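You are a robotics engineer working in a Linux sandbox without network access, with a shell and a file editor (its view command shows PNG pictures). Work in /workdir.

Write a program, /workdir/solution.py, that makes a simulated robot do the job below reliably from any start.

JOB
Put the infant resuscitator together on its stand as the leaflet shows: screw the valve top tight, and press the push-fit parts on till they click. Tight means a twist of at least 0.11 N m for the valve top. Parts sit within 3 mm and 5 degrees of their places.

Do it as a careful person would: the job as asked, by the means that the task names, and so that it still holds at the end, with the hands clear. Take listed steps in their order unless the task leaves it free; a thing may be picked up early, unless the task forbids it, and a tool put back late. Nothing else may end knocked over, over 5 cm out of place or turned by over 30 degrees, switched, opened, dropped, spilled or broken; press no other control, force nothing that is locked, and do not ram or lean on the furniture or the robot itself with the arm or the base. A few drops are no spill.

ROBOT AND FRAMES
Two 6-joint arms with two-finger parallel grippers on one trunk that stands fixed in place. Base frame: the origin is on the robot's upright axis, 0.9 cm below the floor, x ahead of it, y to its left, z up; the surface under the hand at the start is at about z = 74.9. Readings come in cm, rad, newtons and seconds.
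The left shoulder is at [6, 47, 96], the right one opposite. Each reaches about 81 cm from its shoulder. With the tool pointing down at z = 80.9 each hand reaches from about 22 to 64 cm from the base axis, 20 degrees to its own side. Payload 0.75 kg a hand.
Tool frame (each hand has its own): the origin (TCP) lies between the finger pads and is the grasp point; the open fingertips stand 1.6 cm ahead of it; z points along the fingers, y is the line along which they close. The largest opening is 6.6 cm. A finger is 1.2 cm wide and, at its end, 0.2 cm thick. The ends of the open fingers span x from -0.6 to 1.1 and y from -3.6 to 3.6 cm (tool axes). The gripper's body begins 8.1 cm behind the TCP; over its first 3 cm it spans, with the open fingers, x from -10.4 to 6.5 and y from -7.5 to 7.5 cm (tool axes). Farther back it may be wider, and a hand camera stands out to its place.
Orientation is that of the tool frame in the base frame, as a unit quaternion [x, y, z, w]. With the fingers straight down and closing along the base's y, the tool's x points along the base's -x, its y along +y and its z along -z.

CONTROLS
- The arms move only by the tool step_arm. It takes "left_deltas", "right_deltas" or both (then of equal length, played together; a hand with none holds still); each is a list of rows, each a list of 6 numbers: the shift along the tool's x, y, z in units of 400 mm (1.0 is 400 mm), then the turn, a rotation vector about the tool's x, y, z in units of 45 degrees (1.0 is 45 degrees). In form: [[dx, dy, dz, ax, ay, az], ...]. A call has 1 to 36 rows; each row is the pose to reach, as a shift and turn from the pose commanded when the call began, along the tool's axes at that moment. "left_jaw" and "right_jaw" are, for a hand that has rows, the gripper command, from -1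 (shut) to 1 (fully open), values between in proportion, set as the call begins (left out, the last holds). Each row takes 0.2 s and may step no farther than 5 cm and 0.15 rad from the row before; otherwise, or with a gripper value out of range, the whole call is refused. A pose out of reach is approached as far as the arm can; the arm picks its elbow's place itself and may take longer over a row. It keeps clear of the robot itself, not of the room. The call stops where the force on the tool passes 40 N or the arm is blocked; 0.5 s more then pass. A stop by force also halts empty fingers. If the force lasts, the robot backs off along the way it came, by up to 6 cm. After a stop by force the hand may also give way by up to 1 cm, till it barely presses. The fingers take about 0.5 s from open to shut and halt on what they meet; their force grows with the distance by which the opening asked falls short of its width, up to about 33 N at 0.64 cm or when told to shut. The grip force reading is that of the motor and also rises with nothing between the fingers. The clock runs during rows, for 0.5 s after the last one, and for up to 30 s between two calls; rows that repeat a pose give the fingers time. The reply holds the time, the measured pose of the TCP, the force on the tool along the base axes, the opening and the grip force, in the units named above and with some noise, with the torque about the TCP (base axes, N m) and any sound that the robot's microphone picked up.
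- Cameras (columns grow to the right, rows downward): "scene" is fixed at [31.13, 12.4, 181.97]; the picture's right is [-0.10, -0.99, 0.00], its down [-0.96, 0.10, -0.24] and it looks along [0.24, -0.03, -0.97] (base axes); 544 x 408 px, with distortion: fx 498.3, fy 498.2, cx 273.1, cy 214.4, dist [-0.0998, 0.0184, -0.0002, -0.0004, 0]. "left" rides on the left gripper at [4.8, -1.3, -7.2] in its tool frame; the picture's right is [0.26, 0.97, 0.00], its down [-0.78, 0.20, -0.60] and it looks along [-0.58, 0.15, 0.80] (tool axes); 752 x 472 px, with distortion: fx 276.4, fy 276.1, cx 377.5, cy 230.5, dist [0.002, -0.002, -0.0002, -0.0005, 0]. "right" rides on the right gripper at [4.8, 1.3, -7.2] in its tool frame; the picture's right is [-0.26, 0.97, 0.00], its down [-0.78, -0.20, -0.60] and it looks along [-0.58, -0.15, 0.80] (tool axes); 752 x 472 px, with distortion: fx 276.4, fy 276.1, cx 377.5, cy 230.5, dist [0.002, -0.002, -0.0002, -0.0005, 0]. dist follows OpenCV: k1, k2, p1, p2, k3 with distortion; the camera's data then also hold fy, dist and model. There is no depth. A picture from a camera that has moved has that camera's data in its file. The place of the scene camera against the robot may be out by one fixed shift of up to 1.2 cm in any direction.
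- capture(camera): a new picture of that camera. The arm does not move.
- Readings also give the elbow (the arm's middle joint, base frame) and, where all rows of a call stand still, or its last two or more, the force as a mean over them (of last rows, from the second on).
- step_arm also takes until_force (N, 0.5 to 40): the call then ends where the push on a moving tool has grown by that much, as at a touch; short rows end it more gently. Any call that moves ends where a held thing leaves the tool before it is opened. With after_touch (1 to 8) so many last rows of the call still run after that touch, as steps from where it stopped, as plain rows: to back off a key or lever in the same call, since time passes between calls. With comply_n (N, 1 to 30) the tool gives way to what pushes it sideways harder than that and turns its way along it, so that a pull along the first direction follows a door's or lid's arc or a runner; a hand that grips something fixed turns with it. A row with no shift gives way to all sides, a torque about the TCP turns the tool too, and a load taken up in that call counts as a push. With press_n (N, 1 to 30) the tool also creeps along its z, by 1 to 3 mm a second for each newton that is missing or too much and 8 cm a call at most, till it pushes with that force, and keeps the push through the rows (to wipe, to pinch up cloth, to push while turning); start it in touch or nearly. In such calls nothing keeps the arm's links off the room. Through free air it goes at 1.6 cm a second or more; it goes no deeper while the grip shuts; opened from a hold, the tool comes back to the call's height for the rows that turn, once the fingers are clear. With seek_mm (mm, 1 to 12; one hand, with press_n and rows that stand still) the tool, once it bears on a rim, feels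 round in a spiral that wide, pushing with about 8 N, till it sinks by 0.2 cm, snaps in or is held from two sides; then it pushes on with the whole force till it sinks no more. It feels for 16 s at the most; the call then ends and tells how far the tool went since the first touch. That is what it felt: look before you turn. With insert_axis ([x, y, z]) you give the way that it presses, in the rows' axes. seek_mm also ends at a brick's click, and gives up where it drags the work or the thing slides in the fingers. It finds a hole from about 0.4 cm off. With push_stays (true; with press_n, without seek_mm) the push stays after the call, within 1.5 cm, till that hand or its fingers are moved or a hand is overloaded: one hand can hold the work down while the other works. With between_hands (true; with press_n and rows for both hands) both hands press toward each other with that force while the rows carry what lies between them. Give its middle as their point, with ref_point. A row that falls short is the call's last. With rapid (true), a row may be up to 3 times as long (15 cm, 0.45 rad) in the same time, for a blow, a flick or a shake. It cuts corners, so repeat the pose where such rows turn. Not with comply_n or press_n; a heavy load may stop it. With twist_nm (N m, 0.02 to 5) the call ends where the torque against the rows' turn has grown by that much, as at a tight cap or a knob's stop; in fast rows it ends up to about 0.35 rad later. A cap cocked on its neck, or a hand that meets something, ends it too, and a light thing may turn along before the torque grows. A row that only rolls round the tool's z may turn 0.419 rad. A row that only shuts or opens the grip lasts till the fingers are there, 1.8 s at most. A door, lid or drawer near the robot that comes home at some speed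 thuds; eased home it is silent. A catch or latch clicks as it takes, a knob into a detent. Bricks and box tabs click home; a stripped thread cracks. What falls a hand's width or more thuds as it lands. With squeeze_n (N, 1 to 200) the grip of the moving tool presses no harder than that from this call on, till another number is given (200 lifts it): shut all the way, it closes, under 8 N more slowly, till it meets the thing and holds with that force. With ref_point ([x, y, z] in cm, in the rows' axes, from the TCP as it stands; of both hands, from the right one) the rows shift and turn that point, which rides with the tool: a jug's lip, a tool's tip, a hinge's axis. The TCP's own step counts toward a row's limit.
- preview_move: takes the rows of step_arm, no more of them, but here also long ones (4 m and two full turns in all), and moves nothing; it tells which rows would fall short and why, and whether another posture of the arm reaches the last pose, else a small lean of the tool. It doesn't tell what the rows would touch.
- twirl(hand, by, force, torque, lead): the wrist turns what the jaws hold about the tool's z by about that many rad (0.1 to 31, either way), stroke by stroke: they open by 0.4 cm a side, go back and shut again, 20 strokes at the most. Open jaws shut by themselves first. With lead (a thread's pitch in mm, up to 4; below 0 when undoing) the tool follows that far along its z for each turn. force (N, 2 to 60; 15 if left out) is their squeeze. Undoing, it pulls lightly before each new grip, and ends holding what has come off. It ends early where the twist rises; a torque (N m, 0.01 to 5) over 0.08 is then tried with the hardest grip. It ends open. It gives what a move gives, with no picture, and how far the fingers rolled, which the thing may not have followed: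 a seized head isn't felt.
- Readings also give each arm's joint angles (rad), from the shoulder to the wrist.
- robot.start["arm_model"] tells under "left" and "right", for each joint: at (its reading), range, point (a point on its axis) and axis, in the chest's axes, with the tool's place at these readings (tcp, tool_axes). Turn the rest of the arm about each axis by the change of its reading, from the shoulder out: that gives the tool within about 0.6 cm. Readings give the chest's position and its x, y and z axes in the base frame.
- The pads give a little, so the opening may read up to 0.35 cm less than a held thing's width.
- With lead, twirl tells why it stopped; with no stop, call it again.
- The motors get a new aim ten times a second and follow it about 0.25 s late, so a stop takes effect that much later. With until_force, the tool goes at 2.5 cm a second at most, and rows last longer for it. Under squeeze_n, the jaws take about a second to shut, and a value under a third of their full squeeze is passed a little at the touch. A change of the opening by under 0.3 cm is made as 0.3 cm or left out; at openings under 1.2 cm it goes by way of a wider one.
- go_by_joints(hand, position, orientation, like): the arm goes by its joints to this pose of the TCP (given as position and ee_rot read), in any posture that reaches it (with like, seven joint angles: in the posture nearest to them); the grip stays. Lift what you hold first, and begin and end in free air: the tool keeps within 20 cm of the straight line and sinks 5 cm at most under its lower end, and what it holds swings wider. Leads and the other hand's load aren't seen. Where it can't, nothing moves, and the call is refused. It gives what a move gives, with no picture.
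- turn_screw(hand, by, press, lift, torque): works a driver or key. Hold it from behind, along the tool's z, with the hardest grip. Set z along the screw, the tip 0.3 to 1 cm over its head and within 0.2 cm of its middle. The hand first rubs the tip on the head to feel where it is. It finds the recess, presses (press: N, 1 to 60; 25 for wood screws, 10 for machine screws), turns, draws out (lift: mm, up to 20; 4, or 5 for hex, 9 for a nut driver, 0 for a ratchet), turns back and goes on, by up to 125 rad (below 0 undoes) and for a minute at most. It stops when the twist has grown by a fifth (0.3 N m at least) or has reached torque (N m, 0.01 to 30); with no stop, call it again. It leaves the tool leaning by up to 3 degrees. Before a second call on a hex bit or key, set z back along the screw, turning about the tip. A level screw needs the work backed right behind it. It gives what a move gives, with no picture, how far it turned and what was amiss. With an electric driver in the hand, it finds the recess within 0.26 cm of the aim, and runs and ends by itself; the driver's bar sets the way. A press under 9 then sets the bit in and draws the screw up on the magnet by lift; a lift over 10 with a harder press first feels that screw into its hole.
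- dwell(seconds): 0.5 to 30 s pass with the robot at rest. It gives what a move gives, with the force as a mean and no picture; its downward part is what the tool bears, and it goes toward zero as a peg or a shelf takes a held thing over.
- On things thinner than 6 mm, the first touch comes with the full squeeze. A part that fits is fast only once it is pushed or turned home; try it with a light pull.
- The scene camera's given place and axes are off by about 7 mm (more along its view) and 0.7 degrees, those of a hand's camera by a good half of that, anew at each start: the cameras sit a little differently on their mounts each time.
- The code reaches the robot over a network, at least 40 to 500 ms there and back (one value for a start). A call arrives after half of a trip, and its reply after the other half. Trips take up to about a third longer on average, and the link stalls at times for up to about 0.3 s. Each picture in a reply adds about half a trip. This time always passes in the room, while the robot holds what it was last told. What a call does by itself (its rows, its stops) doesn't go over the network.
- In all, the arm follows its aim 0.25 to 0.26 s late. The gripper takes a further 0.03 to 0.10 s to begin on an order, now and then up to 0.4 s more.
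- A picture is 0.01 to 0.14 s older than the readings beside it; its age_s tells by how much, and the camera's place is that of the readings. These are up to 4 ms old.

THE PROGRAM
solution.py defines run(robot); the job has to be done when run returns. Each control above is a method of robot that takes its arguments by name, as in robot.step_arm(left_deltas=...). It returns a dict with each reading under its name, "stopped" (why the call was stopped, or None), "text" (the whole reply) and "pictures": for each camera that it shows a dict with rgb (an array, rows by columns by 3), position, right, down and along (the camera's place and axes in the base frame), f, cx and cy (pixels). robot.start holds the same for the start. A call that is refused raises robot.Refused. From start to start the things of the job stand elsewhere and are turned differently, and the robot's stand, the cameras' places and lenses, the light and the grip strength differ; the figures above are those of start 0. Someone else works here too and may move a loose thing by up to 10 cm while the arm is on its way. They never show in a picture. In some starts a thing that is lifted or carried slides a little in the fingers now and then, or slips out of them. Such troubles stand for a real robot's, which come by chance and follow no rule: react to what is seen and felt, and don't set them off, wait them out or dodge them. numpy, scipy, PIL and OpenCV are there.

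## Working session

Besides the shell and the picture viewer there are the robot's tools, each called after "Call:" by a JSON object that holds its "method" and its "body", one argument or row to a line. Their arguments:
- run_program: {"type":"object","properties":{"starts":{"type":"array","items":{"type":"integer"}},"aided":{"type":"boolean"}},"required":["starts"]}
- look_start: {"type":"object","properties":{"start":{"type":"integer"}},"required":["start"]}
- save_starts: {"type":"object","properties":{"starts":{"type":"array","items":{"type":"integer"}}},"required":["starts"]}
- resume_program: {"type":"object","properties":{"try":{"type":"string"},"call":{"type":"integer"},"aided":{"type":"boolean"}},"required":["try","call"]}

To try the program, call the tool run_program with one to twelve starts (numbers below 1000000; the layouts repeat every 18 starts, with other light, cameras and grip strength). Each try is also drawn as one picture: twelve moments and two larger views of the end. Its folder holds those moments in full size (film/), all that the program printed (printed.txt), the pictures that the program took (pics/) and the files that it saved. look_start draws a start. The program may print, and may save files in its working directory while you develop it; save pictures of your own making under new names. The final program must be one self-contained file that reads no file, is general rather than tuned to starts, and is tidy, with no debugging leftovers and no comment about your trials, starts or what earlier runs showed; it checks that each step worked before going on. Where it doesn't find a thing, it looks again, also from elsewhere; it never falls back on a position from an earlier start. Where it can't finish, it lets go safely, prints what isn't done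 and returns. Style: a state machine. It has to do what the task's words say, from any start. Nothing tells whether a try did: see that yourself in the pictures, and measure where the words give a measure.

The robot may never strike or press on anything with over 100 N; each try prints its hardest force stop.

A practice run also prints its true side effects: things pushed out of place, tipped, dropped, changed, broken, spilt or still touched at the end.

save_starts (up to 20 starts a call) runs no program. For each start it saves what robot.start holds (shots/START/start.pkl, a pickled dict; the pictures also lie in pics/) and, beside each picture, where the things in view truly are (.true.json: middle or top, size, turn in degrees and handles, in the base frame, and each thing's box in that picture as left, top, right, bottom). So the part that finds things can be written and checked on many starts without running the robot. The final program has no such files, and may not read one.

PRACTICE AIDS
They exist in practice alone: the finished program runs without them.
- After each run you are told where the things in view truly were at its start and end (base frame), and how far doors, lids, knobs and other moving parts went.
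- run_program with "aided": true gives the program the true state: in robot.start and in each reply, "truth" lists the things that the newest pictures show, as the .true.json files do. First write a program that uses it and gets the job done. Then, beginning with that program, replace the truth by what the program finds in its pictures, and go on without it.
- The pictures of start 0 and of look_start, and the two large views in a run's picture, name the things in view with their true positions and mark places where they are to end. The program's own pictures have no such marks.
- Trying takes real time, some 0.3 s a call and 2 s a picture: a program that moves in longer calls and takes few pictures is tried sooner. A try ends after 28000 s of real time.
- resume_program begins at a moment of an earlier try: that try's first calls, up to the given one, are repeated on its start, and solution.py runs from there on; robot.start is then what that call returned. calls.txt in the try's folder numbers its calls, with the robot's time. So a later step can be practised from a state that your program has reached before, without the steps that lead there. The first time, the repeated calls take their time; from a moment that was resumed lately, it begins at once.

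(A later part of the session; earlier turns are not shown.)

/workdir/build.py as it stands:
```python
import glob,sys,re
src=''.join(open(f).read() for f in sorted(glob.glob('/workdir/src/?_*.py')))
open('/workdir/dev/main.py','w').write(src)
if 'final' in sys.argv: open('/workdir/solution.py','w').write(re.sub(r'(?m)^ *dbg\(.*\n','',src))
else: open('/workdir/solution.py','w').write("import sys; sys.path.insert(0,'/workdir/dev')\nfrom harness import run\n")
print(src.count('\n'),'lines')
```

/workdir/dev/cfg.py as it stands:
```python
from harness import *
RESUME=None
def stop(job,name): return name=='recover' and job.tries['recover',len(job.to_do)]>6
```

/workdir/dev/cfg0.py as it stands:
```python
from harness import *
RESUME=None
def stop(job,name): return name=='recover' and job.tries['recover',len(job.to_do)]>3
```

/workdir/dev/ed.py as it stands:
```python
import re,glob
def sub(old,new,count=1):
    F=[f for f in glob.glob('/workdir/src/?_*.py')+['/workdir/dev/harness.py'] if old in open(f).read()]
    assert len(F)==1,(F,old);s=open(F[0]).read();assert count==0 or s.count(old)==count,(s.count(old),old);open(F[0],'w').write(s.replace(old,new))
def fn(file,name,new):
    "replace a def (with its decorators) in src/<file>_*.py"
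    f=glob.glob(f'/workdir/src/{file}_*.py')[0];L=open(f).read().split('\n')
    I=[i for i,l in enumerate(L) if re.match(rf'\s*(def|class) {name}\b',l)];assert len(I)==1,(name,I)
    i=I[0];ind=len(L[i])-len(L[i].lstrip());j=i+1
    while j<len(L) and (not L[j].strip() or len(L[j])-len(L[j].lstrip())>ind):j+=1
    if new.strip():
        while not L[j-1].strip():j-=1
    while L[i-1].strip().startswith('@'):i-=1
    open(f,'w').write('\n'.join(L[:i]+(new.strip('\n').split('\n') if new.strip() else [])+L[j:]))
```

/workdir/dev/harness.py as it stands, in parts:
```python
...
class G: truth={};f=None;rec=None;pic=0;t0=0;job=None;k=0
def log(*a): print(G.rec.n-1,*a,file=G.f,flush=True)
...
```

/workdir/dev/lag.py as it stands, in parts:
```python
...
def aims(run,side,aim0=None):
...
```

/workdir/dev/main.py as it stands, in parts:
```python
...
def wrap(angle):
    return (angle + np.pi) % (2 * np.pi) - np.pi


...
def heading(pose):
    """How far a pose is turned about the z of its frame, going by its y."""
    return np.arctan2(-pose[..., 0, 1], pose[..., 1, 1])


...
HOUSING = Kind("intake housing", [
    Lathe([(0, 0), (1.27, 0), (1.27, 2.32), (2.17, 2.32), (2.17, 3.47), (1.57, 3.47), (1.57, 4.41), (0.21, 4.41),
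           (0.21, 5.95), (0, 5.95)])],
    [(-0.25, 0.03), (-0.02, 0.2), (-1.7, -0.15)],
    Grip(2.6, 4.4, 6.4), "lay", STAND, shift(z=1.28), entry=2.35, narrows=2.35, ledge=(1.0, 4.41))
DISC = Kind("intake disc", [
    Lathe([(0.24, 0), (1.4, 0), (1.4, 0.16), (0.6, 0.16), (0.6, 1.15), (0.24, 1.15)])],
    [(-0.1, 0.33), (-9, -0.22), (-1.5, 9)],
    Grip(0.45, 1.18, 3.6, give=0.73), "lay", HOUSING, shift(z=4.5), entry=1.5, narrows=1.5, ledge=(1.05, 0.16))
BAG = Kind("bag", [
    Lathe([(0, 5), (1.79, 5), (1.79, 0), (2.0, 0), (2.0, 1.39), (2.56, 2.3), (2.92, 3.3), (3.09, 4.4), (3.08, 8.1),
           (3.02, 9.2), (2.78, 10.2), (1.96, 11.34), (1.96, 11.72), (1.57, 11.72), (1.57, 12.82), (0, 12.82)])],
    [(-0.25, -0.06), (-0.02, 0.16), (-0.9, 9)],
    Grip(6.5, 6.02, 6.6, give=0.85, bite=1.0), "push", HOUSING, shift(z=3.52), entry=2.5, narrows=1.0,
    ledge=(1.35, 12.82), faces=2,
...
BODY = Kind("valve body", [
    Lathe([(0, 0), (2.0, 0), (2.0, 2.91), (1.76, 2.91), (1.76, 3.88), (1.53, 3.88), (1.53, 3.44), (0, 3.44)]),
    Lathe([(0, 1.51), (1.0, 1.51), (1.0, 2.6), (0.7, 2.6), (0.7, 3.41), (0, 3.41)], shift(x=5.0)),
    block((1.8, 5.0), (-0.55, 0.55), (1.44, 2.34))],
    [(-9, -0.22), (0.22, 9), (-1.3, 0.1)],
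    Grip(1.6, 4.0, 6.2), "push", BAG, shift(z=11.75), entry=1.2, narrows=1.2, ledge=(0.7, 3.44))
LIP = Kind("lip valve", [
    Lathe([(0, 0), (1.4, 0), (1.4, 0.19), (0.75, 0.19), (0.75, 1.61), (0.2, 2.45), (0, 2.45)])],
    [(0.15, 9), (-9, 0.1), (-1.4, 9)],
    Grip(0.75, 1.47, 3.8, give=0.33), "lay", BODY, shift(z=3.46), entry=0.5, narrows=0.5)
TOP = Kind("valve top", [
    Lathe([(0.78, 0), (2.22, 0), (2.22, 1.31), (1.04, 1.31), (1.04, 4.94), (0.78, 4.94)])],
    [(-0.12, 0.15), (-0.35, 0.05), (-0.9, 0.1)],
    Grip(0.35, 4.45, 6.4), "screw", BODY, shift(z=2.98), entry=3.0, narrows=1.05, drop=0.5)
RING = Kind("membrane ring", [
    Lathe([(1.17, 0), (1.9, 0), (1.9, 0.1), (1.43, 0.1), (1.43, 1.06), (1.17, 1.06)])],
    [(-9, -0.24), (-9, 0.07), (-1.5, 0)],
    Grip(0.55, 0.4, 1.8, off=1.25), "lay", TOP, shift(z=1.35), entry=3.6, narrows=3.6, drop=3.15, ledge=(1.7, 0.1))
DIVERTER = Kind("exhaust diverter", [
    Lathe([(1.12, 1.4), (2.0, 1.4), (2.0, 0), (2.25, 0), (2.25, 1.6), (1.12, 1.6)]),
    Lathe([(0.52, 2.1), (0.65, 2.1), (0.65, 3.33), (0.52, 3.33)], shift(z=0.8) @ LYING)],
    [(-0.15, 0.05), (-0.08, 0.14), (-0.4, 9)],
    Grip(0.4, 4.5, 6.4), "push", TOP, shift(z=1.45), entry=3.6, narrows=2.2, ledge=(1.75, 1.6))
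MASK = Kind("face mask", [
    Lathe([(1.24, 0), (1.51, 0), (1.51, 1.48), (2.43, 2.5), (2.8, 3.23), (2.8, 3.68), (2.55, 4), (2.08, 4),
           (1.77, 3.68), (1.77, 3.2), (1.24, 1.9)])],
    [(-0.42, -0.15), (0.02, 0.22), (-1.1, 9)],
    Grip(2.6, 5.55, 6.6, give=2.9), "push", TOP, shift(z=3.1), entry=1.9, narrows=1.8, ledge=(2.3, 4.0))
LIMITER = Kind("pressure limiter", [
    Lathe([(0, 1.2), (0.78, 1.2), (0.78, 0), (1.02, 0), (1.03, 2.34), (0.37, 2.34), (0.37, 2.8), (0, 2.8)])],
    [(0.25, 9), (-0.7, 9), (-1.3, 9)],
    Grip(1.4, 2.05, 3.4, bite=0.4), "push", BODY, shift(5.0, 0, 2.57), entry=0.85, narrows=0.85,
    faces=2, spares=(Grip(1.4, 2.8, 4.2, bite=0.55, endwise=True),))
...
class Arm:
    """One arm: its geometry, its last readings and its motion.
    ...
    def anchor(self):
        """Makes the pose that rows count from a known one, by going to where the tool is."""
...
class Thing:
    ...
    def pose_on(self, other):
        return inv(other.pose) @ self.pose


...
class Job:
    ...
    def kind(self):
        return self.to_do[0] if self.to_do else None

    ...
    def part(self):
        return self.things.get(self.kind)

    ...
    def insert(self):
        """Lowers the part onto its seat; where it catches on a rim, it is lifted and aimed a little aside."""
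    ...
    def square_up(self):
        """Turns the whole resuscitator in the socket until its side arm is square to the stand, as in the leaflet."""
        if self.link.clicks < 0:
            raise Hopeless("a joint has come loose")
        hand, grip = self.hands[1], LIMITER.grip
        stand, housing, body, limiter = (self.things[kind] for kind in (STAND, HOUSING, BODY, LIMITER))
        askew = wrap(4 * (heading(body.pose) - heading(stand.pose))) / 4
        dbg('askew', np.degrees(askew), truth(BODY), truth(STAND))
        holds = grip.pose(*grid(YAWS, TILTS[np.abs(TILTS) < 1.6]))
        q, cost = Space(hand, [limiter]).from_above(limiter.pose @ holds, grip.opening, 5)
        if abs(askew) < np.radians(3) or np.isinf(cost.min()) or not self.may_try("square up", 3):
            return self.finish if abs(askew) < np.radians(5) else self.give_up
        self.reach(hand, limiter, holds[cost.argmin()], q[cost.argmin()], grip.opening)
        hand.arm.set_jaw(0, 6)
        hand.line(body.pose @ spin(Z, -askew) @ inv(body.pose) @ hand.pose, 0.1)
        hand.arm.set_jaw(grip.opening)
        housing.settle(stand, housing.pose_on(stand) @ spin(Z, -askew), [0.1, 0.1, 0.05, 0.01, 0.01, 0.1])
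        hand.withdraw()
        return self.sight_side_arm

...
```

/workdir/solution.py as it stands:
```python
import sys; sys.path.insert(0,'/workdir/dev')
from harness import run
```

```bash
cd /workdir/dev; cat > /tmp/e.py <<'E'
import sys;sys.path.insert(0,'/workdir/dev')
from ed import *
sub('''        askew = wrap(4 * (heading(body.pose) - heading(stand.pose))) / 4
''','''        askew = np.mean([wrap(4 * heading(self.things[kind].pose_on(stand))) / 4 for kind in (BODY, DIVERTER)])
''')
sub('''        if abs(askew) < np.radians(3) or''','''        if abs(askew) < np.radians(2) or''')
sub('''until its side arm is square to the stand, as in the leaflet."""''','''until side arm and spout are square to the stand."""''')
E
python /tmp/e.py; cd ..; python build.py; cat > dev/cfg_drop.py <<'E'
"dev only: lets parts fall on purpose, to exercise the recovery"
from harness import *
RESUME=None
def stop(job,name): return False
PLAN={160:{DISC:.1,RING:.3},161:{LIP:.1,RING:.5,MASK:.3},162:{HOUSING:.4,RING:.15,LIMITER:.3},163:{DISC:.5,TOP:.2,DIVERTER:.3},
      164:{BAG:.2,LIP:.4,RING:.7},165:{BODY:.3,RING:.25},166:{DISC:.3,LIP:.6,MASK:.1},167:{HOUSING:.1,TOP:.5,RING:.4},
      168:{BAG:.5,DIVERTER:.15,LIMITER:.6},169:{BODY:.6,LIP:.25},170:{DISC:.8,RING:.6},171:{HOUSING:.8,MASK:.6,DIVERTER:.6}}
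try: TODO=dict(PLAN.get(int(os.getcwd().split('start')[1]),{}))
except Exception: TODO={}
_drive=Arm.drive
def drive(self,aims,*a,**k):
    j=G.job
    if j and getattr(G,'state','')=='carry' and self is j.hand.arm and j.kind in TODO and len(aims)>4:
        n=max(int(len(aims)*TODO.pop(j.kind)),1)
        _drive(self,aims[:n]);_drive(self,[self.aim]*5,jaw=6.6);_drive(self,[self.aim]*5,jaw=0);log('  !! DROPPED',j.kind.name,j.part.centre)
        self.anchor();return 'dropped on purpose'
    return _drive(self,aims,*a,**k)
Arm.drive=drive
E
cp dev/cfg_drop.py dev/cfg.py; cd dev; python -c "import cfg"
```

```text
2442 lines
```

Call:
{"method": "run_program", "body": {
  "starts": [160,161,162,163,164,165,166,167,168,169,170,171],
  "aided": true
}}

```text
start 160: the program ran to its end; ended at 2839 s after 1040 calls; force stops 0; side effects: resus ring is still touched; picture: runs/039_start160/film.png
truly, at the start (base frame, cm): resuscitator stand middle [50.6, -3.5, 75.6], turned -121.0 degrees; intake housing middle [62.3, 28.5, 76.8], turned 151.0 degrees; intake disc middle [39.3, 29.6, 75.2], turned -77.0 degrees; lip valve middle [41.5, -27.6, 75.9], turned 10.0 degrees; membrane ring middle [48.7, -40.7, 75.1], turned -8.0 degrees; resuscitator bag middle [47.8, 31.3, 77.7], turned -43.0 degrees; valve body middle [45.6, 20.8, 76.6], turned -71.0 degrees; valve top middle [44.7, -34.6, 77.1], turned -84.0 degrees; exhaust diverter middle [53.0, -27.5, 75.4], turned -84.0 degrees; face mask middle [58.7, -47.3, 75.8], turned 128.0 degrees; pressure limiter middle [58.2, -29.2, 75.6], turned -143.0 degrees; valve parts tray middle [50.2, -33.9, 74.5], turned -84.0 degrees; bag parts tray middle [44.3, 26.7, 74.5], turned -100.0 degrees
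truly, at the end (base frame, cm): resuscitator stand middle [40.2, -4.1, 75.6], turned -123.0 degrees; intake housing middle [40.3, -4.1, 78.1], turned 64.0 degrees; membrane ring middle [36.6, -42.9, 104.8], turned 107.0 degrees; resuscitator bag middle [40.3, -4.1, 85.1], turned 145.0 degrees; valve body middle [39.2, -5.7, 92.4], turned -123.0 degrees; valve top middle [40.3, -4.1, 95.9], turned -134.0 degrees; exhaust diverter middle [53.0, -27.5, 75.4], turned -85.0 degrees; face mask middle [58.7, -47.3, 75.8], turned 128.0 degrees; pressure limiter middle [58.1, -29.0, 75.7], turned 128.0 degrees; valve parts tray middle [50.2, -33.9, 74.5], turned -84.0 degrees; bag parts tray middle [44.3, 26.7, 74.5], turned -100.0 degrees; theatre towel middle [63.6, -64.7, 76.0], its own corners [[61.5, -66.7, 73.9], [57.8, -75.3, 77.0], [66.7, -72.0, 77.6], [68.2, -57.3, 73.9]], 19% lying open
pick: the intake housing is no longer where it was
carry: the left arm was stopped: dropped on purpose
carry: the right arm was stopped: dropped on purpose
pick: the fingers have no good hold on the membrane ring
pick: the fingers have no good hold on the membrane ring
check: the membrane ring did not stay on
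check: the membrane ring did not stay on
check: the membrane ring did not stay on
search: there is nowhere else to look
Not done: mounting the membrane ring, mounting the exhaust diverter, mounting the face mask, mounting the pressure limiter

start 161: the program ran to its end; ended at 2530 s after 1071 calls; force stops 0; side effects: none; picture: runs/039_start161/film.png
truly, at the start (base frame, cm): resuscitator stand middle [57.4, -11.7, 75.0], turned -92.0 degrees; intake housing middle [46.4, 19.3, 77.0], turned -8.0 degrees; intake disc middle [47.1, 30.8, 74.6], turned 102.0 degrees; lip valve middle [52.9, -44.0, 74.5], turned -44.0 degrees; membrane ring middle [55.8, -33.9, 73.7], turned -116.0 degrees; resuscitator bag middle [58.4, 30.5, 77.1], turned -98.0 degrees; valve body middle [56.8, 17.1, 76.0], turned 93.0 degrees; valve top middle [34.3, -31.1, 76.5], turned -97.0 degrees; exhaust diverter middle [40.3, -24.1, 74.8], turned 81.0 degrees; face mask middle [41.5, -37.4, 76.0], turned -45.0 degrees; pressure limiter middle [39.8, -30.1, 75.0], turned 20.0 degrees; valve parts tray middle [39.8, -31.8, 73.9], turned -97.0 degrees; bag parts tray middle [54.6, 24.0, 73.9], turned -103.0 degrees
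truly, at the end (base frame, cm): resuscitator stand middle [39.0, -3.7, 75.0], turned -90.0 degrees; intake housing middle [38.9, -3.7, 77.5], turned -29.0 degrees; lip valve middle [39.0, -3.7, 94.5], turned -68.0 degrees; membrane ring middle [55.4, -32.3, 73.7], turned -165.0 degrees; resuscitator bag middle [38.9, -3.7, 84.5], turned 115.0 degrees; valve body middle [38.9, -5.7, 91.8], turned -92.0 degrees; valve top middle [38.9, -3.7, 95.3], turned 172.0 degrees; exhaust diverter middle [40.3, -24.1, 74.8], turned 81.0 degrees; face mask middle [41.5, -37.4, 76.0], turned -45.0 degrees; pressure limiter middle [39.9, -30.4, 75.1], turned -70.0 degrees; valve parts tray middle [39.8, -31.8, 73.9], turned -97.0 degrees; theatre towel middle [50.8, -70.9, 75.4], its own corners [[48.3, -72.3, 73.3], [42.8, -79.9, 76.4], [52.5, -78.5, 76.9], [56.9, -64.6, 73.3]], 19% lying open; bag parts tray middle [54.6, 24.0, 73.9], turned -103.0 degrees
carry: the right arm was stopped: dropped on purpose
carry: the right arm was stopped: dropped on purpose
pick: the fingers have no good hold on the membrane ring
pick: the fingers have no good hold on the membrane ring
pick: the membrane ring is no longer where it was
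put_down: there is no place to set the membrane ring down
put_down: there is no place to set the membrane ring down
put_down: there is no place to set the membrane ring down
put_down: there is no place to set the membrane ring down
put_down: there is no place to set the membrane ring down
put_down: there is no place to set the membrane ring down
put_down: there is no place to set the membrane ring down
Not done: mounting the membrane ring, mounting the exhaust diverter, mounting the face mask, mounting the pressure limiter

start 162: the program ran to its end; ended at 1469 s after 469 calls; force stops 0; side effects: resus intake on the floor; picture: runs/039_start162/film.png
truly, at the start (base frame, cm): resuscitator stand middle [56.5, 13.4, 76.7], turned 157.0 degrees; intake housing middle [38.7, 34.9, 78.7], turned -80.0 degrees; intake disc middle [60.5, 39.0, 75.5], turned 126.0 degrees; lip valve middle [39.9, -12.5, 76.2], turned -172.0 degrees; membrane ring middle [47.8, -31.4, 76.2], turned -90.0 degrees; resuscitator bag middle [37.9, 45.5, 78.8], turned 86.0 degrees; valve body middle [47.6, 38.5, 77.7], turned 79.0 degrees; valve top middle [46.7, -25.3, 78.2], turned 77.0 degrees; exhaust diverter middle [58.2, -21.0, 76.5], turned 48.0 degrees; face mask middle [58.2, -31.5, 77.7], turned 135.0 degrees; pressure limiter middle [45.7, -8.0, 75.9], turned 83.0 degrees; valve parts tray middle [53.3, -24.2, 75.6], turned -90.0 degrees
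truly, at the end (base frame, cm): resuscitator stand middle [38.7, 2.9, 76.7], turned 155.0 degrees; intake disc middle [60.5, 39.0, 75.5], turned 126.0 degrees; lip valve middle [39.9, -12.5, 76.2], turned -172.0 degrees; membrane ring middle [47.8, -31.4, 76.2], turned -90.0 degrees; resuscitator bag middle [36.3, 45.6, 78.8], turned 176.0 degrees; valve body middle [47.6, 38.5, 77.7], turned 79.0 degrees; valve top middle [46.7, -25.3, 78.2], turned 77.0 degrees; exhaust diverter middle [58.2, -21.0, 76.5], turned 48.0 degrees; face mask middle [58.2, -31.5, 77.7], turned 135.0 degrees; pressure limiter middle [45.7, -8.0, 75.9], turned 83.0 degrees; bag parts tray middle [43.1, 41.3, 75.6], turned -80.0 degrees; valve parts tray middle [53.3, -24.2, 75.6], turned -90.0 degrees; theatre towel middle [70.1, -48.1, 77.1], its own corners [[68.1, -50.2, 75.0], [65.3, -59.1, 78.1], [73.8, -55.0, 78.7], [73.9, -40.2, 75.0]], 19% lying open
carry: the left arm was stopped: dropped on purpose
check: the intake housing did not stay on
press_home: the intake housing is no longer where it was
press_home: the intake housing is no longer where it was
press_home: the intake housing is no longer where it was
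pick: the intake housing is no longer where it was
pick: the intake housing is no longer where it was
check: the intake housing did not stay on
check: the intake housing did not stay on
check: the intake housing did not stay on
pick: the intake housing is no longer where it was
Not done: mounting the intake housing, mounting the intake disc, mounting the bag, mounting the valve body, mounting the lip valve, mounting the valve top, mounting the membrane ring, mounting the exhaust diverter, mounting the face mask, mounting the pressure limiter

start 163: the program ran to its end; ended at 2172 s after 985 calls; force stops 0; side effects: none; picture: runs/039_start163/film.png
truly, at the start (base frame, cm): resuscitator stand middle [40.6, -13.4, 75.9], turned -179.0 degrees; intake housing middle [56.3, 30.0, 77.1], turned 6.0 degrees; intake disc middle [38.0, 28.2, 74.7], turned 171.0 degrees; lip valve middle [31.2, -27.8, 75.3], turned 14.0 degrees; membrane ring middle [30.1, -33.9, 74.6], turned -45.0 degrees; resuscitator bag middle [56.2, 17.0, 78.0], turned 171.0 degrees; valve body middle [48.4, 12.8, 76.9], turned 106.0 degrees; valve top middle [38.5, -42.7, 77.4], turned 137.0 degrees; exhaust diverter middle [47.2, -36.1, 75.7], turned -142.0 degrees; face mask middle [46.9, -55.2, 76.9], turned 92.0 degrees; pressure limiter middle [39.6, -49.1, 75.9], turned 27.0 degrees; bag parts tray middle [50.1, 11.3, 74.8], turned -85.0 degrees; valve parts tray middle [41.9, -44.3, 74.8], turned -101.0 degrees; resuscitator leaflet middle [71.6, -37.2, 87.3], turned -91.0 degrees
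truly, at the end (base frame, cm): resuscitator stand middle [34.6, -10.0, 75.9], turned 177.0 degrees; lip valve middle [34.6, -10.1, 95.3], turned -74.0 degrees; resuscitator bag middle [34.6, -10.1, 85.4], turned 154.0 degrees; valve body middle [34.5, -12.1, 92.7], turned -91.0 degrees; valve top middle [34.6, -10.1, 96.2], turned 147.0 degrees; exhaust diverter middle [34.6, -9.5, 96.0], turned -93.0 degrees; face mask middle [34.6, -10.1, 98.8], turned 158.0 degrees; pressure limiter middle [34.5, -15.1, 94.7], turned -135.0 degrees; valve parts tray middle [41.9, -44.3, 74.8], turned -101.0 degrees; resuscitator leaflet middle [71.6, -37.2, 87.3], turned -91.0 degrees
carry: the left arm was stopped: dropped on purpose
carry: the right arm was stopped: dropped on purpose
pick: the valve top is no longer where it was
carry: the right arm was stopped: dropped on purpose
The resuscitator is put together.

start 164: the program ran to its end; ended at 2112 s after 976 calls; force stops 0; side effects: none; picture: runs/039_start164/film.png
truly, at the start (base frame, cm): resuscitator stand middle [53.7, -9.6, 76.8], turned 77.0 degrees; intake housing middle [45.1, 15.9, 78.8], turned -129.0 degrees; intake disc middle [46.1, 22.7, 76.4], turned 18.0 degrees; lip valve middle [34.8, -27.3, 76.2], turned 145.0 degrees; membrane ring middle [43.0, -56.8, 75.5], turned 124.0 degrees; resuscitator bag middle [61.7, 24.9, 79.0], turned 163.0 degrees; valve body middle [59.9, 9.9, 77.8], turned 34.0 degrees; valve top middle [38.2, -38.3, 78.3], turned -176.0 degrees; exhaust diverter middle [44.5, -43.4, 76.6], turned 95.0 degrees; face mask middle [28.4, -43.2, 77.0], turned 71.0 degrees; pressure limiter middle [39.4, -50.7, 76.8], turned -73.0 degrees; valve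 parts tray middle [41.3, -42.4, 75.7], turned -99.0 degrees; bag parts tray middle [53.0, 19.5, 75.7], turned -106.0 degrees; resuscitator leaflet middle [67.0, -44.3, 88.2], turned -102.0 degrees
truly, at the end (base frame, cm): resuscitator stand middle [37.6, -2.5, 76.8], turned 83.0 degrees; lip valve middle [37.6, -2.5, 96.2], turned 167.0 degrees; resuscitator bag middle [37.6, -2.5, 86.3], turned 96.0 degrees; valve body middle [37.3, -4.5, 93.6], turned -97.0 degrees; valve top middle [37.6, -2.5, 97.1], turned -47.0 degrees; exhaust diverter middle [37.6, -2.0, 96.9], turned -98.0 degrees; face mask middle [37.6, -2.5, 99.7], turned -18.0 degrees; pressure limiter middle [36.9, -7.5, 95.6], turned -135.0 degrees; valve parts tray middle [41.3, -42.4, 75.7], turned -99.0 degrees; resuscitator leaflet middle [67.0, -44.3, 88.2], turned -102.0 degrees; theatre towel middle [47.4, -75.2, 77.2], its own corners [[44.9, -76.7, 75.0], [39.6, -84.3, 78.2], [49.0, -82.9, 78.8], [53.4, -68.8, 75.0]], 19% lying open; bag parts tray middle [53.0, 19.5, 75.7], turned -106.0 degrees
carry: the left arm was stopped: dropped on purpose
carry: the right arm was stopped: dropped on purpose
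carry: the right arm was stopped: dropped on purpose
The resuscitator is put together.

start 165: the program ran to its end; ended at 2247 s after 975 calls; force stops 1, the hardest at 40 N; side effects: none; picture: runs/039_start165/film.png
truly, at the start (base frame, cm): resuscitator stand middle [52.8, -0.8, 74.8], turned 103.0 degrees; intake housing middle [44.5, 35.5, 76.8], turned -169.0 degrees; intake disc middle [48.6, 21.0, 74.4], turned -110.0 degrees; lip valve middle [53.7, -42.4, 74.3], turned -159.0 degrees; membrane ring middle [37.5, -42.6, 74.4], turned 87.0 degrees; resuscitator bag middle [52.4, 33.9, 76.9], turned -173.0 degrees; valve body middle [58.7, 18.0, 75.0], turned 107.0 degrees; valve top middle [37.7, -29.1, 76.3], turned 175.0 degrees; exhaust diverter middle [44.8, -27.8, 74.7], turned -99.0 degrees; face mask middle [36.5, -35.9, 75.8], turned 159.0 degrees; pressure limiter middle [53.1, -20.2, 74.1], turned -39.0 degrees; valve parts tray middle [40.5, -33.2, 73.7], turned -99.0 degrees; resuscitator leaflet middle [71.6, -25.0, 86.3], turned -100.0 degrees; bag parts tray middle [48.8, 27.3, 73.7], turned -108.0 degrees
truly, at the end (base frame, cm): resuscitator stand middle [38.3, -2.7, 74.8], turned 103.0 degrees; intake housing middle [38.3, -2.8, 77.3], turned 153.0 degrees; resuscitator bag middle [38.3, -2.8, 84.3], turned 109.0 degrees; valve body middle [38.8, -4.7, 91.6], turned -75.0 degrees; valve top middle [38.3, -2.8, 95.1], turned -164.0 degrees; exhaust diverter middle [38.2, -2.2, 94.9], turned -75.0 degrees; face mask middle [38.3, -2.8, 97.8], turned 99.0 degrees; pressure limiter middle [39.6, -7.6, 93.6], turned -139.0 degrees; valve parts tray middle [40.5, -33.2, 73.7], turned -99.0 degrees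; bag parts tray middle [48.8, 27.3, 73.7], turned -108.0 degrees; theatre towel middle [54.5, -65.9, 75.2], its own corners [[52.1, -67.6, 73.1], [47.3, -75.6, 76.2], [56.6, -73.4, 76.8], [59.9, -59.1, 73.1]], 19% lying open
carry: the left arm was stopped: dropped on purpose
pick: the valve top is no longer where it was
carry: the right arm was stopped: dropped on purpose
The resuscitator is put together.

start 166: the program ran to its end; ended at 2159 s after 1000 calls; force stops 0; side effects: none; picture: runs/039_start166/film.png
truly, at the start (base frame, cm): resuscitator stand middle [52.1, 1.8, 75.4], turned -72.0 degrees; intake housing middle [54.7, 17.6, 76.6], turned 129.0 degrees; intake disc middle [43.6, 24.9, 75.0], turned 149.0 degrees; lip valve middle [57.5, -17.0, 75.7], turned 177.0 degrees; membrane ring middle [60.7, -21.9, 74.9], turned 107.0 degrees; resuscitator bag middle [38.6, 32.0, 77.5], turned -79.0 degrees; valve body middle [55.4, 37.4, 76.4], turned -7.0 degrees; valve top middle [48.2, -28.4, 76.9], turned -80.0 degrees; exhaust diverter middle [61.6, -35.0, 75.2], turned 6.0 degrees; face mask middle [39.1, -16.7, 75.6], turned -5.0 degrees; pressure limiter middle [66.3, -29.5, 74.6], turned -79.0 degrees; bag parts tray middle [47.8, 31.3, 74.3], turned -67.0 degrees; valve parts tray middle [53.6, -27.4, 74.3], turned -80.0 degrees
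truly, at the end (base frame, cm): resuscitator stand middle [38.8, -2.5, 75.4], turned -68.0 degrees; resuscitator bag middle [38.7, -2.6, 84.9], turned 129.0 degrees; valve top middle [38.7, -2.6, 95.7], turned -47.0 degrees; exhaust diverter middle [38.5, -2.1, 95.5], turned -67.0 degrees; face mask middle [38.7, -2.6, 98.3], turned 83.0 degrees; pressure limiter middle [40.6, -7.2, 94.2], turned -141.0 degrees; bag parts tray middle [47.8, 31.3, 74.3], turned -67.0 degrees; valve parts tray middle [53.6, -27.4, 74.3], turned -80.0 degrees
carry: the left arm was stopped: dropped on purpose
carry: the right arm was stopped: dropped on purpose
carry: the right arm was stopped: dropped on purpose
The resuscitator is put together.

start 167: the program ran to its end; ended at 2916 s after 1094 calls; force stops 0; side effects: none; picture: runs/039_start167/film.png
truly, at the start (base frame, cm): resuscitator stand middle [50.6, -10.1, 74.8], turned 47.0 degrees; intake housing middle [60.4, 25.3, 76.0], turned 1.0 degrees; intake disc middle [43.6, 20.9, 74.4], turned 97.0 degrees; lip valve middle [52.7, -41.4, 74.3], turned 66.0 degrees; membrane ring middle [26.8, -31.9, 73.6], turned 39.0 degrees; resuscitator bag middle [50.8, 24.4, 80.3], turned -80.0 degrees; valve body middle [55.9, 15.2, 75.8], turned -9.0 degrees; valve top middle [38.4, -24.4, 76.3], turned 109.0 degrees; exhaust diverter middle [44.6, -31.5, 74.7], turned -128.0 degrees; face mask middle [44.0, -50.2, 75.0], turned -117.0 degrees; pressure limiter middle [51.2, -33.6, 74.9], turned -38.0 degrees; valve parts tray middle [41.8, -33.5, 73.7], turned -103.0 degrees; bag parts tray middle [46.6, 19.1, 73.7], turned -80.0 degrees
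truly, at the end (base frame, cm): resuscitator stand middle [35.4, -5.2, 74.8], turned 51.0 degrees; intake housing middle [35.5, -5.2, 77.3], turned 58.0 degrees; lip valve middle [35.5, -5.2, 94.3], turned 139.0 degrees; membrane ring middle [33.9, -19.9, 74.6], turned -2.0 degrees; resuscitator bag middle [35.5, -5.2, 84.3], turned -117.0 degrees; valve body middle [34.3, -6.9, 91.6], turned -126.0 degrees; valve top middle [35.5, -5.2, 95.1], turned 101.0 degrees; exhaust diverter middle [44.6, -31.5, 74.7], turned -128.0 degrees; face mask middle [44.0, -50.2, 75.0], turned -117.0 degrees; pressure limiter middle [51.1, -33.6, 74.9], turned 95.0 degrees; valve parts tray middle [41.8, -33.5, 73.7], turned -103.0 degrees; theatre towel middle [53.8, -68.5, 75.2], its own corners [[51.5, -70.3, 73.1], [47.0, -78.4, 76.2], [56.1, -76.0, 76.8], [59.1, -61.6, 73.1]], 19% lying open; bag parts tray middle [46.6, 19.1, 73.7], turned -80.0 degrees
carry: the left arm was stopped: dropped on purpose
pick: the intake housing is no longer where it was
pick: the intake housing is no longer where it was
pick: the intake housing is no longer where it was
carry: the right arm was stopped: dropped on purpose
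carry: the right arm was stopped: dropped on purpose
pick: the membrane ring is no longer where it was
pick: the membrane ring cannot be taken where it is
check: the membrane ring did not stay on
check: the membrane ring did not stay on
search: there is nowhere else to look
Not done: mounting the membrane ring, mounting the exhaust diverter, mounting the face mask, mounting the pressure limiter

start 168: the program ran to its end; ended at 1191 s after 403 calls; force stops 0; side effects: none; picture: runs/039_start168/film.png
truly, at the start (base frame, cm): resuscitator stand middle [58.3, -12.0, 76.6], turned -53.0 degrees; intake housing middle [53.8, 22.5, 78.6], turned 177.0 degrees; intake disc middle [55.1, 30.0, 76.2], turned -144.0 degrees; lip valve middle [56.6, -31.4, 76.0], turned 40.0 degrees; membrane ring middle [36.1, -39.2, 76.1], turned -24.0 degrees; resuscitator bag middle [71.5, 28.1, 78.7], turned 76.0 degrees; valve body middle [65.9, 18.7, 77.6], turned 86.0 degrees; valve top middle [36.7, -33.5, 78.1], turned -109.0 degrees; exhaust diverter middle [40.7, -26.6, 76.4], turned -33.0 degrees; face mask middle [43.8, -39.3, 77.6], turned 10.0 degrees; pressure limiter middle [50.7, -50.3, 75.8], turned -145.0 degrees; valve parts tray middle [41.8, -35.3, 75.5], turned -109.0 degrees; bag parts tray middle [62.2, 24.3, 75.5], turned -101.0 degrees
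truly, at the end (base frame, cm): resuscitator stand middle [42.2, -7.2, 76.6], turned -47.0 degrees; intake housing middle [42.2, -7.2, 79.1], turned 146.0 degrees; intake disc middle [42.2, -7.1, 81.2], turned 149.0 degrees; lip valve middle [56.6, -31.4, 76.0], turned 40.0 degrees; membrane ring middle [36.1, -39.2, 76.1], turned -24.0 degrees; resuscitator bag middle [75.2, -0.6, 77.9], turned 142.0 degrees; valve body middle [65.9, 18.7, 77.6], turned 86.0 degrees; valve top middle [36.7, -33.5, 78.1], turned -109.0 degrees; exhaust diverter middle [40.7, -26.6, 76.4], turned -33.0 degrees; face mask middle [43.8, -39.3, 77.6], turned 10.0 degrees; pressure limiter middle [50.7, -50.3, 75.8], turned -145.0 degrees; valve parts tray middle [41.8, -35.3, 75.5], turned -109.0 degrees; theatre towel middle [54.3, -67.3, 77.0], its own corners [[51.8, -68.7, 74.8], [46.4, -76.3, 78.0], [55.8, -75.0, 78.5], [60.3, -60.9, 74.8]], 19% lying open
carry: the left arm was stopped: dropped on purpose
pick: the bag cannot be taken where it is
pick: the bag cannot be taken where it is
pick: the bag cannot be taken where it is
pick: the bag cannot be taken where it is
pick: the bag cannot be taken where it is
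pick: the bag cannot be taken where it is
pick: the bag cannot be taken where it is
pick: the bag cannot be taken where it is
pick: the bag cannot be taken where it is
pick: the bag cannot be taken where it is
Not done: mounting the bag, mounting the valve body, mounting the lip valve, mounting the valve top, mounting the membrane ring, mounting the exhaust diverter, mounting the face mask, mounting the pressure limiter

start 169: the program ran to its end; ended at 1828 s after 718 calls; force stops 0; side effects: none; picture: runs/039_start169/film.png
truly, at the start (base frame, cm): resuscitator stand middle [50.8, 3.3, 75.0], turned -25.0 degrees; intake housing middle [39.9, 26.8, 77.0], turned -101.0 degrees; intake disc middle [28.9, 25.4, 73.8], turned -40.0 degrees; lip valve middle [57.4, -25.8, 75.2], turned 6.0 degrees; membrane ring middle [50.9, -35.2, 74.5], turned -76.0 degrees; resuscitator bag middle [39.0, 35.9, 77.1], turned 145.0 degrees; valve body middle [50.3, 26.6, 76.0], turned -13.0 degrees; valve top middle [49.2, -28.2, 76.5], turned -76.0 degrees; exhaust diverter middle [55.6, -19.3, 74.8], turned -122.0 degrees; face mask middle [43.0, -34.1, 75.2], turned 20.0 degrees; pressure limiter middle [66.2, -21.3, 74.2], turned 113.0 degrees; bag parts tray middle [43.5, 28.6, 73.9], turned -79.0 degrees
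truly, at the end (base frame, cm): resuscitator stand middle [38.5, 2.6, 75.0], turned -32.0 degrees; intake housing middle [38.5, 2.5, 77.5], turned 163.0 degrees; lip valve middle [55.6, -21.0, 76.4], turned 13.0 degrees; membrane ring middle [50.9, -35.2, 74.5], turned -76.0 degrees; resuscitator bag middle [38.5, 2.5, 84.5], turned 67.0 degrees; valve body middle [37.4, 0.9, 91.8], turned -123.0 degrees; valve top middle [49.2, -28.2, 76.5], turned -76.0 degrees; exhaust diverter middle [55.6, -19.3, 74.8], turned -122.0 degrees; face mask middle [43.0, -34.1, 75.2], turned 20.0 degrees; pressure limiter middle [66.2, -21.3, 74.2], turned 113.0 degrees; bag parts tray middle [43.5, 28.6, 73.9], turned -79.0 degrees; valve parts tray middle [54.6, -26.9, 73.9], turned -76.0 degrees
carry: the left arm was stopped: dropped on purpose
carry: the right arm was stopped: dropped on purpose
check: the lip valve did not stay on
check: the lip valve did not stay on
check: the lip valve did not stay on
check: the lip valve did not stay on
check: the lip valve did not stay on
check: the lip valve did not stay on
check: the lip valve did not stay on
search: there is nowhere else to look
Not done: mounting the lip valve, mounting the valve top, mounting the membrane ring, mounting the exhaust diverter, mounting the face mask, mounting the pressure limiter

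start 170: the program ran to its end; ended at 2026 s after 991 calls; force stops 0; side effects: none; picture: runs/039_start170/film.png
truly, at the start (base frame, cm): resuscitator stand middle [50.4, 1.2, 76.8], turned 68.0 degrees; intake housing middle [37.2, 42.6, 78.0], turned 44.0 degrees; intake disc middle [61.8, 20.8, 75.6], turned 177.0 degrees; lip valve middle [41.1, -14.7, 76.2], turned -4.0 degrees; membrane ring middle [43.3, -38.1, 76.3], turned -175.0 degrees; resuscitator bag middle [45.4, 31.5, 78.9], turned -9.0 degrees; valve body middle [51.5, 24.6, 77.8], turned -98.0 degrees; valve top middle [44.3, -31.7, 78.3], turned -82.0 degrees; exhaust diverter middle [51.3, -22.4, 76.6], turned 162.0 degrees; face mask middle [55.3, -40.4, 77.8], turned -123.0 degrees; pressure limiter middle [44.6, -21.6, 76.8], turned 145.0 degrees; valve parts tray middle [49.8, -30.9, 75.7], turned -82.0 degrees; bag parts tray middle [48.3, 30.6, 75.7], turned -98.0 degrees; resuscitator leaflet middle [75.7, -16.4, 88.3], turned -91.0 degrees
truly, at the end (base frame, cm): resuscitator stand middle [40.3, 3.9, 76.8], turned 62.0 degrees; intake housing middle [40.4, 3.8, 79.3], turned -141.0 degrees; resuscitator bag middle [40.4, 3.8, 86.3], turned 129.0 degrees; valve body middle [39.5, 2.1, 93.6], turned -117.0 degrees; valve top middle [40.4, 3.8, 97.1], turned -133.0 degrees; exhaust diverter middle [40.6, 4.4, 96.9], turned -116.0 degrees; face mask middle [40.4, 3.8, 99.7], turned -131.0 degrees; pressure limiter middle [38.1, -0.6, 95.6], turned -111.0 degrees; bag parts tray middle [48.3, 30.6, 75.7], turned -98.0 degrees; valve parts tray middle [49.8, -30.9, 75.7], turned -82.0 degrees; theatre towel middle [65.0, -59.9, 77.2], its own corners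 [[62.9, -61.9, 75.0], [59.3, -70.5, 78.2], [68.1, -67.0, 78.8], [69.4, -52.4, 75.0]], 19% lying open
carry: the left arm was stopped: dropped on purpose
carry: the right arm was stopped: dropped on purpose
The resuscitator is put together.

start 171: the program ran to its end; ended at 3171 s after 1180 calls; force stops 0; side effects: none; picture: runs/039_start171/film.png
truly, at the start (base frame, cm): resuscitator stand middle [47.0, -4.0, 75.3], turned -5.0 degrees; intake housing middle [32.3, 28.0, 77.3], turned 20.0 degrees; intake disc middle [47.9, 33.0, 74.9], turned -79.0 degrees; lip valve middle [22.9, -12.2, 74.7], turned -11.0 degrees; membrane ring middle [29.7, -33.5, 74.8], turned 8.0 degrees; resuscitator bag middle [63.8, 14.5, 76.6], turned 156.0 degrees; valve body middle [43.6, 23.0, 76.3], turned -87.0 degrees; valve top middle [30.1, -21.9, 76.8], turned 12.0 degrees; exhaust diverter middle [38.9, -20.2, 75.1], turned -14.0 degrees; face mask middle [38.6, -41.8, 75.5], turned -29.0 degrees; pressure limiter middle [44.8, -34.9, 74.5], turned 136.0 degrees; valve parts tray middle [33.2, -26.9, 74.2], turned -100.0 degrees; bag parts tray middle [42.6, 28.9, 74.2], turned -114.0 degrees; resuscitator leaflet middle [67.0, -25.9, 86.8], turned -96.0 degrees
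truly, at the end (base frame, cm): resuscitator stand middle [37.0, -3.1, 75.3], turned 0.0 degrees; intake housing middle [58.6, -6.6, 76.5], turned 10.0 degrees; lip valve middle [55.7, 10.4, 76.4], turned 10.0 degrees; resuscitator bag middle [57.4, 0.3, 76.5], turned 10.0 degrees; valve body middle [58.0, 7.8, 75.7], turned 10.0 degrees; valve top middle [55.6, 11.0, 76.5], turned 10.0 degrees; exhaust diverter middle [36.1, -11.8, 75.1], turned -48.0 degrees; face mask middle [38.6, -41.8, 75.5], turned -29.0 degrees; pressure limiter middle [44.8, -34.9, 74.5], turned 136.0 degrees; theatre towel middle [45.0, -60.3, 75.7], its own corners [[42.6, -61.9, 73.5], [37.8, -69.9, 76.7], [47.0, -67.8, 77.3], [50.5, -53.5, 73.5]], 19% lying open; bag parts tray middle [42.6, 28.9, 74.2], turned -114.0 degrees; valve parts tray middle [33.2, -27.0, 74.2], turned -100.0 degrees; resuscitator leaflet middle [67.4, -26.0, 86.8], turned -96.0 degrees
carry: the left arm was stopped: dropped on purpose
check: the intake housing did not stay on
carry: the right arm was stopped: dropped on purpose
pick: the exhaust diverter is no longer where it was
align: the stand is no longer where it was
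press_home: the exhaust diverter is no longer where it was
check: the exhaust diverter did not stay on
align: the stand is no longer where it was
pick: the exhaust diverter is no longer where it was
pick: the exhaust diverter is no longer where it was
check: the exhaust diverter did not stay on
search: there is nowhere else to look
Not done: mounting the exhaust diverter, mounting the face mask, mounting the pressure limiter
```

```bash
cd /workdir; ls; ls src dev; wc -l src/*.py; ls /tmp/lint.py
```

```text
build.py
dev
lg
pics
runs
shots
solution.py
src
start0
view
dev:
__pycache__
all.sh
ba.py
cfg.py
cfg0.py
cfg_drop.py
cl.py
col.py
col2.py
dry.py
ed.py
final_v1.py
fing.pkl
fing.py
fing2.py
fing3.py
fing4.py
fitshape.py
fm.py
fric.py
ga.py
grips.py
harness.py
hb.py
hb2.py
hb3.py
kinfit.py
kinfit2.py
lag.py
lag2.py
lag3.py
lay
lib.py
lp.py
main.py
mask1.pkl
obs1.pkl
ortho.py
plot.py
q1.py
q10.py
q11.py
q12.py
q13.py
q14.py
q2.py
q3.py
q4.py
q7.py
q8.py
q9.py
rep.py
replay.py
ring.py
seen.py
shapefit.pkl
shapes0.py
show.py
sim.py
sp.py
spout.py
spout2.py
st.py
surv.py
t1.py
tab.py
tr.py
vis.py
yaw.py
yaw2.py

src:
a_geometry.py
b_parts.py
c_arm.py
d_estimate.py
e_vision.py
f_world.py
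g_search.py
h_job.py
   240 src/a_geometry.py
   158 src/b_parts.py
   201 src/c_arm.py
   208 src/d_estimate.py
   261 src/e_vision.py
   432 src/f_world.py
   234 src/g_search.py
   708 src/h_job.py
  2442 total
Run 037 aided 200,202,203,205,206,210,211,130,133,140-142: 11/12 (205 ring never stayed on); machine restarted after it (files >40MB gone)
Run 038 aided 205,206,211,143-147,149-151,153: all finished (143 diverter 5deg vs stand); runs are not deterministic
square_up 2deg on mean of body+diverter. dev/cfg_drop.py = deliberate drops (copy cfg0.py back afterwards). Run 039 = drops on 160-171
/tmp/lint.py
```

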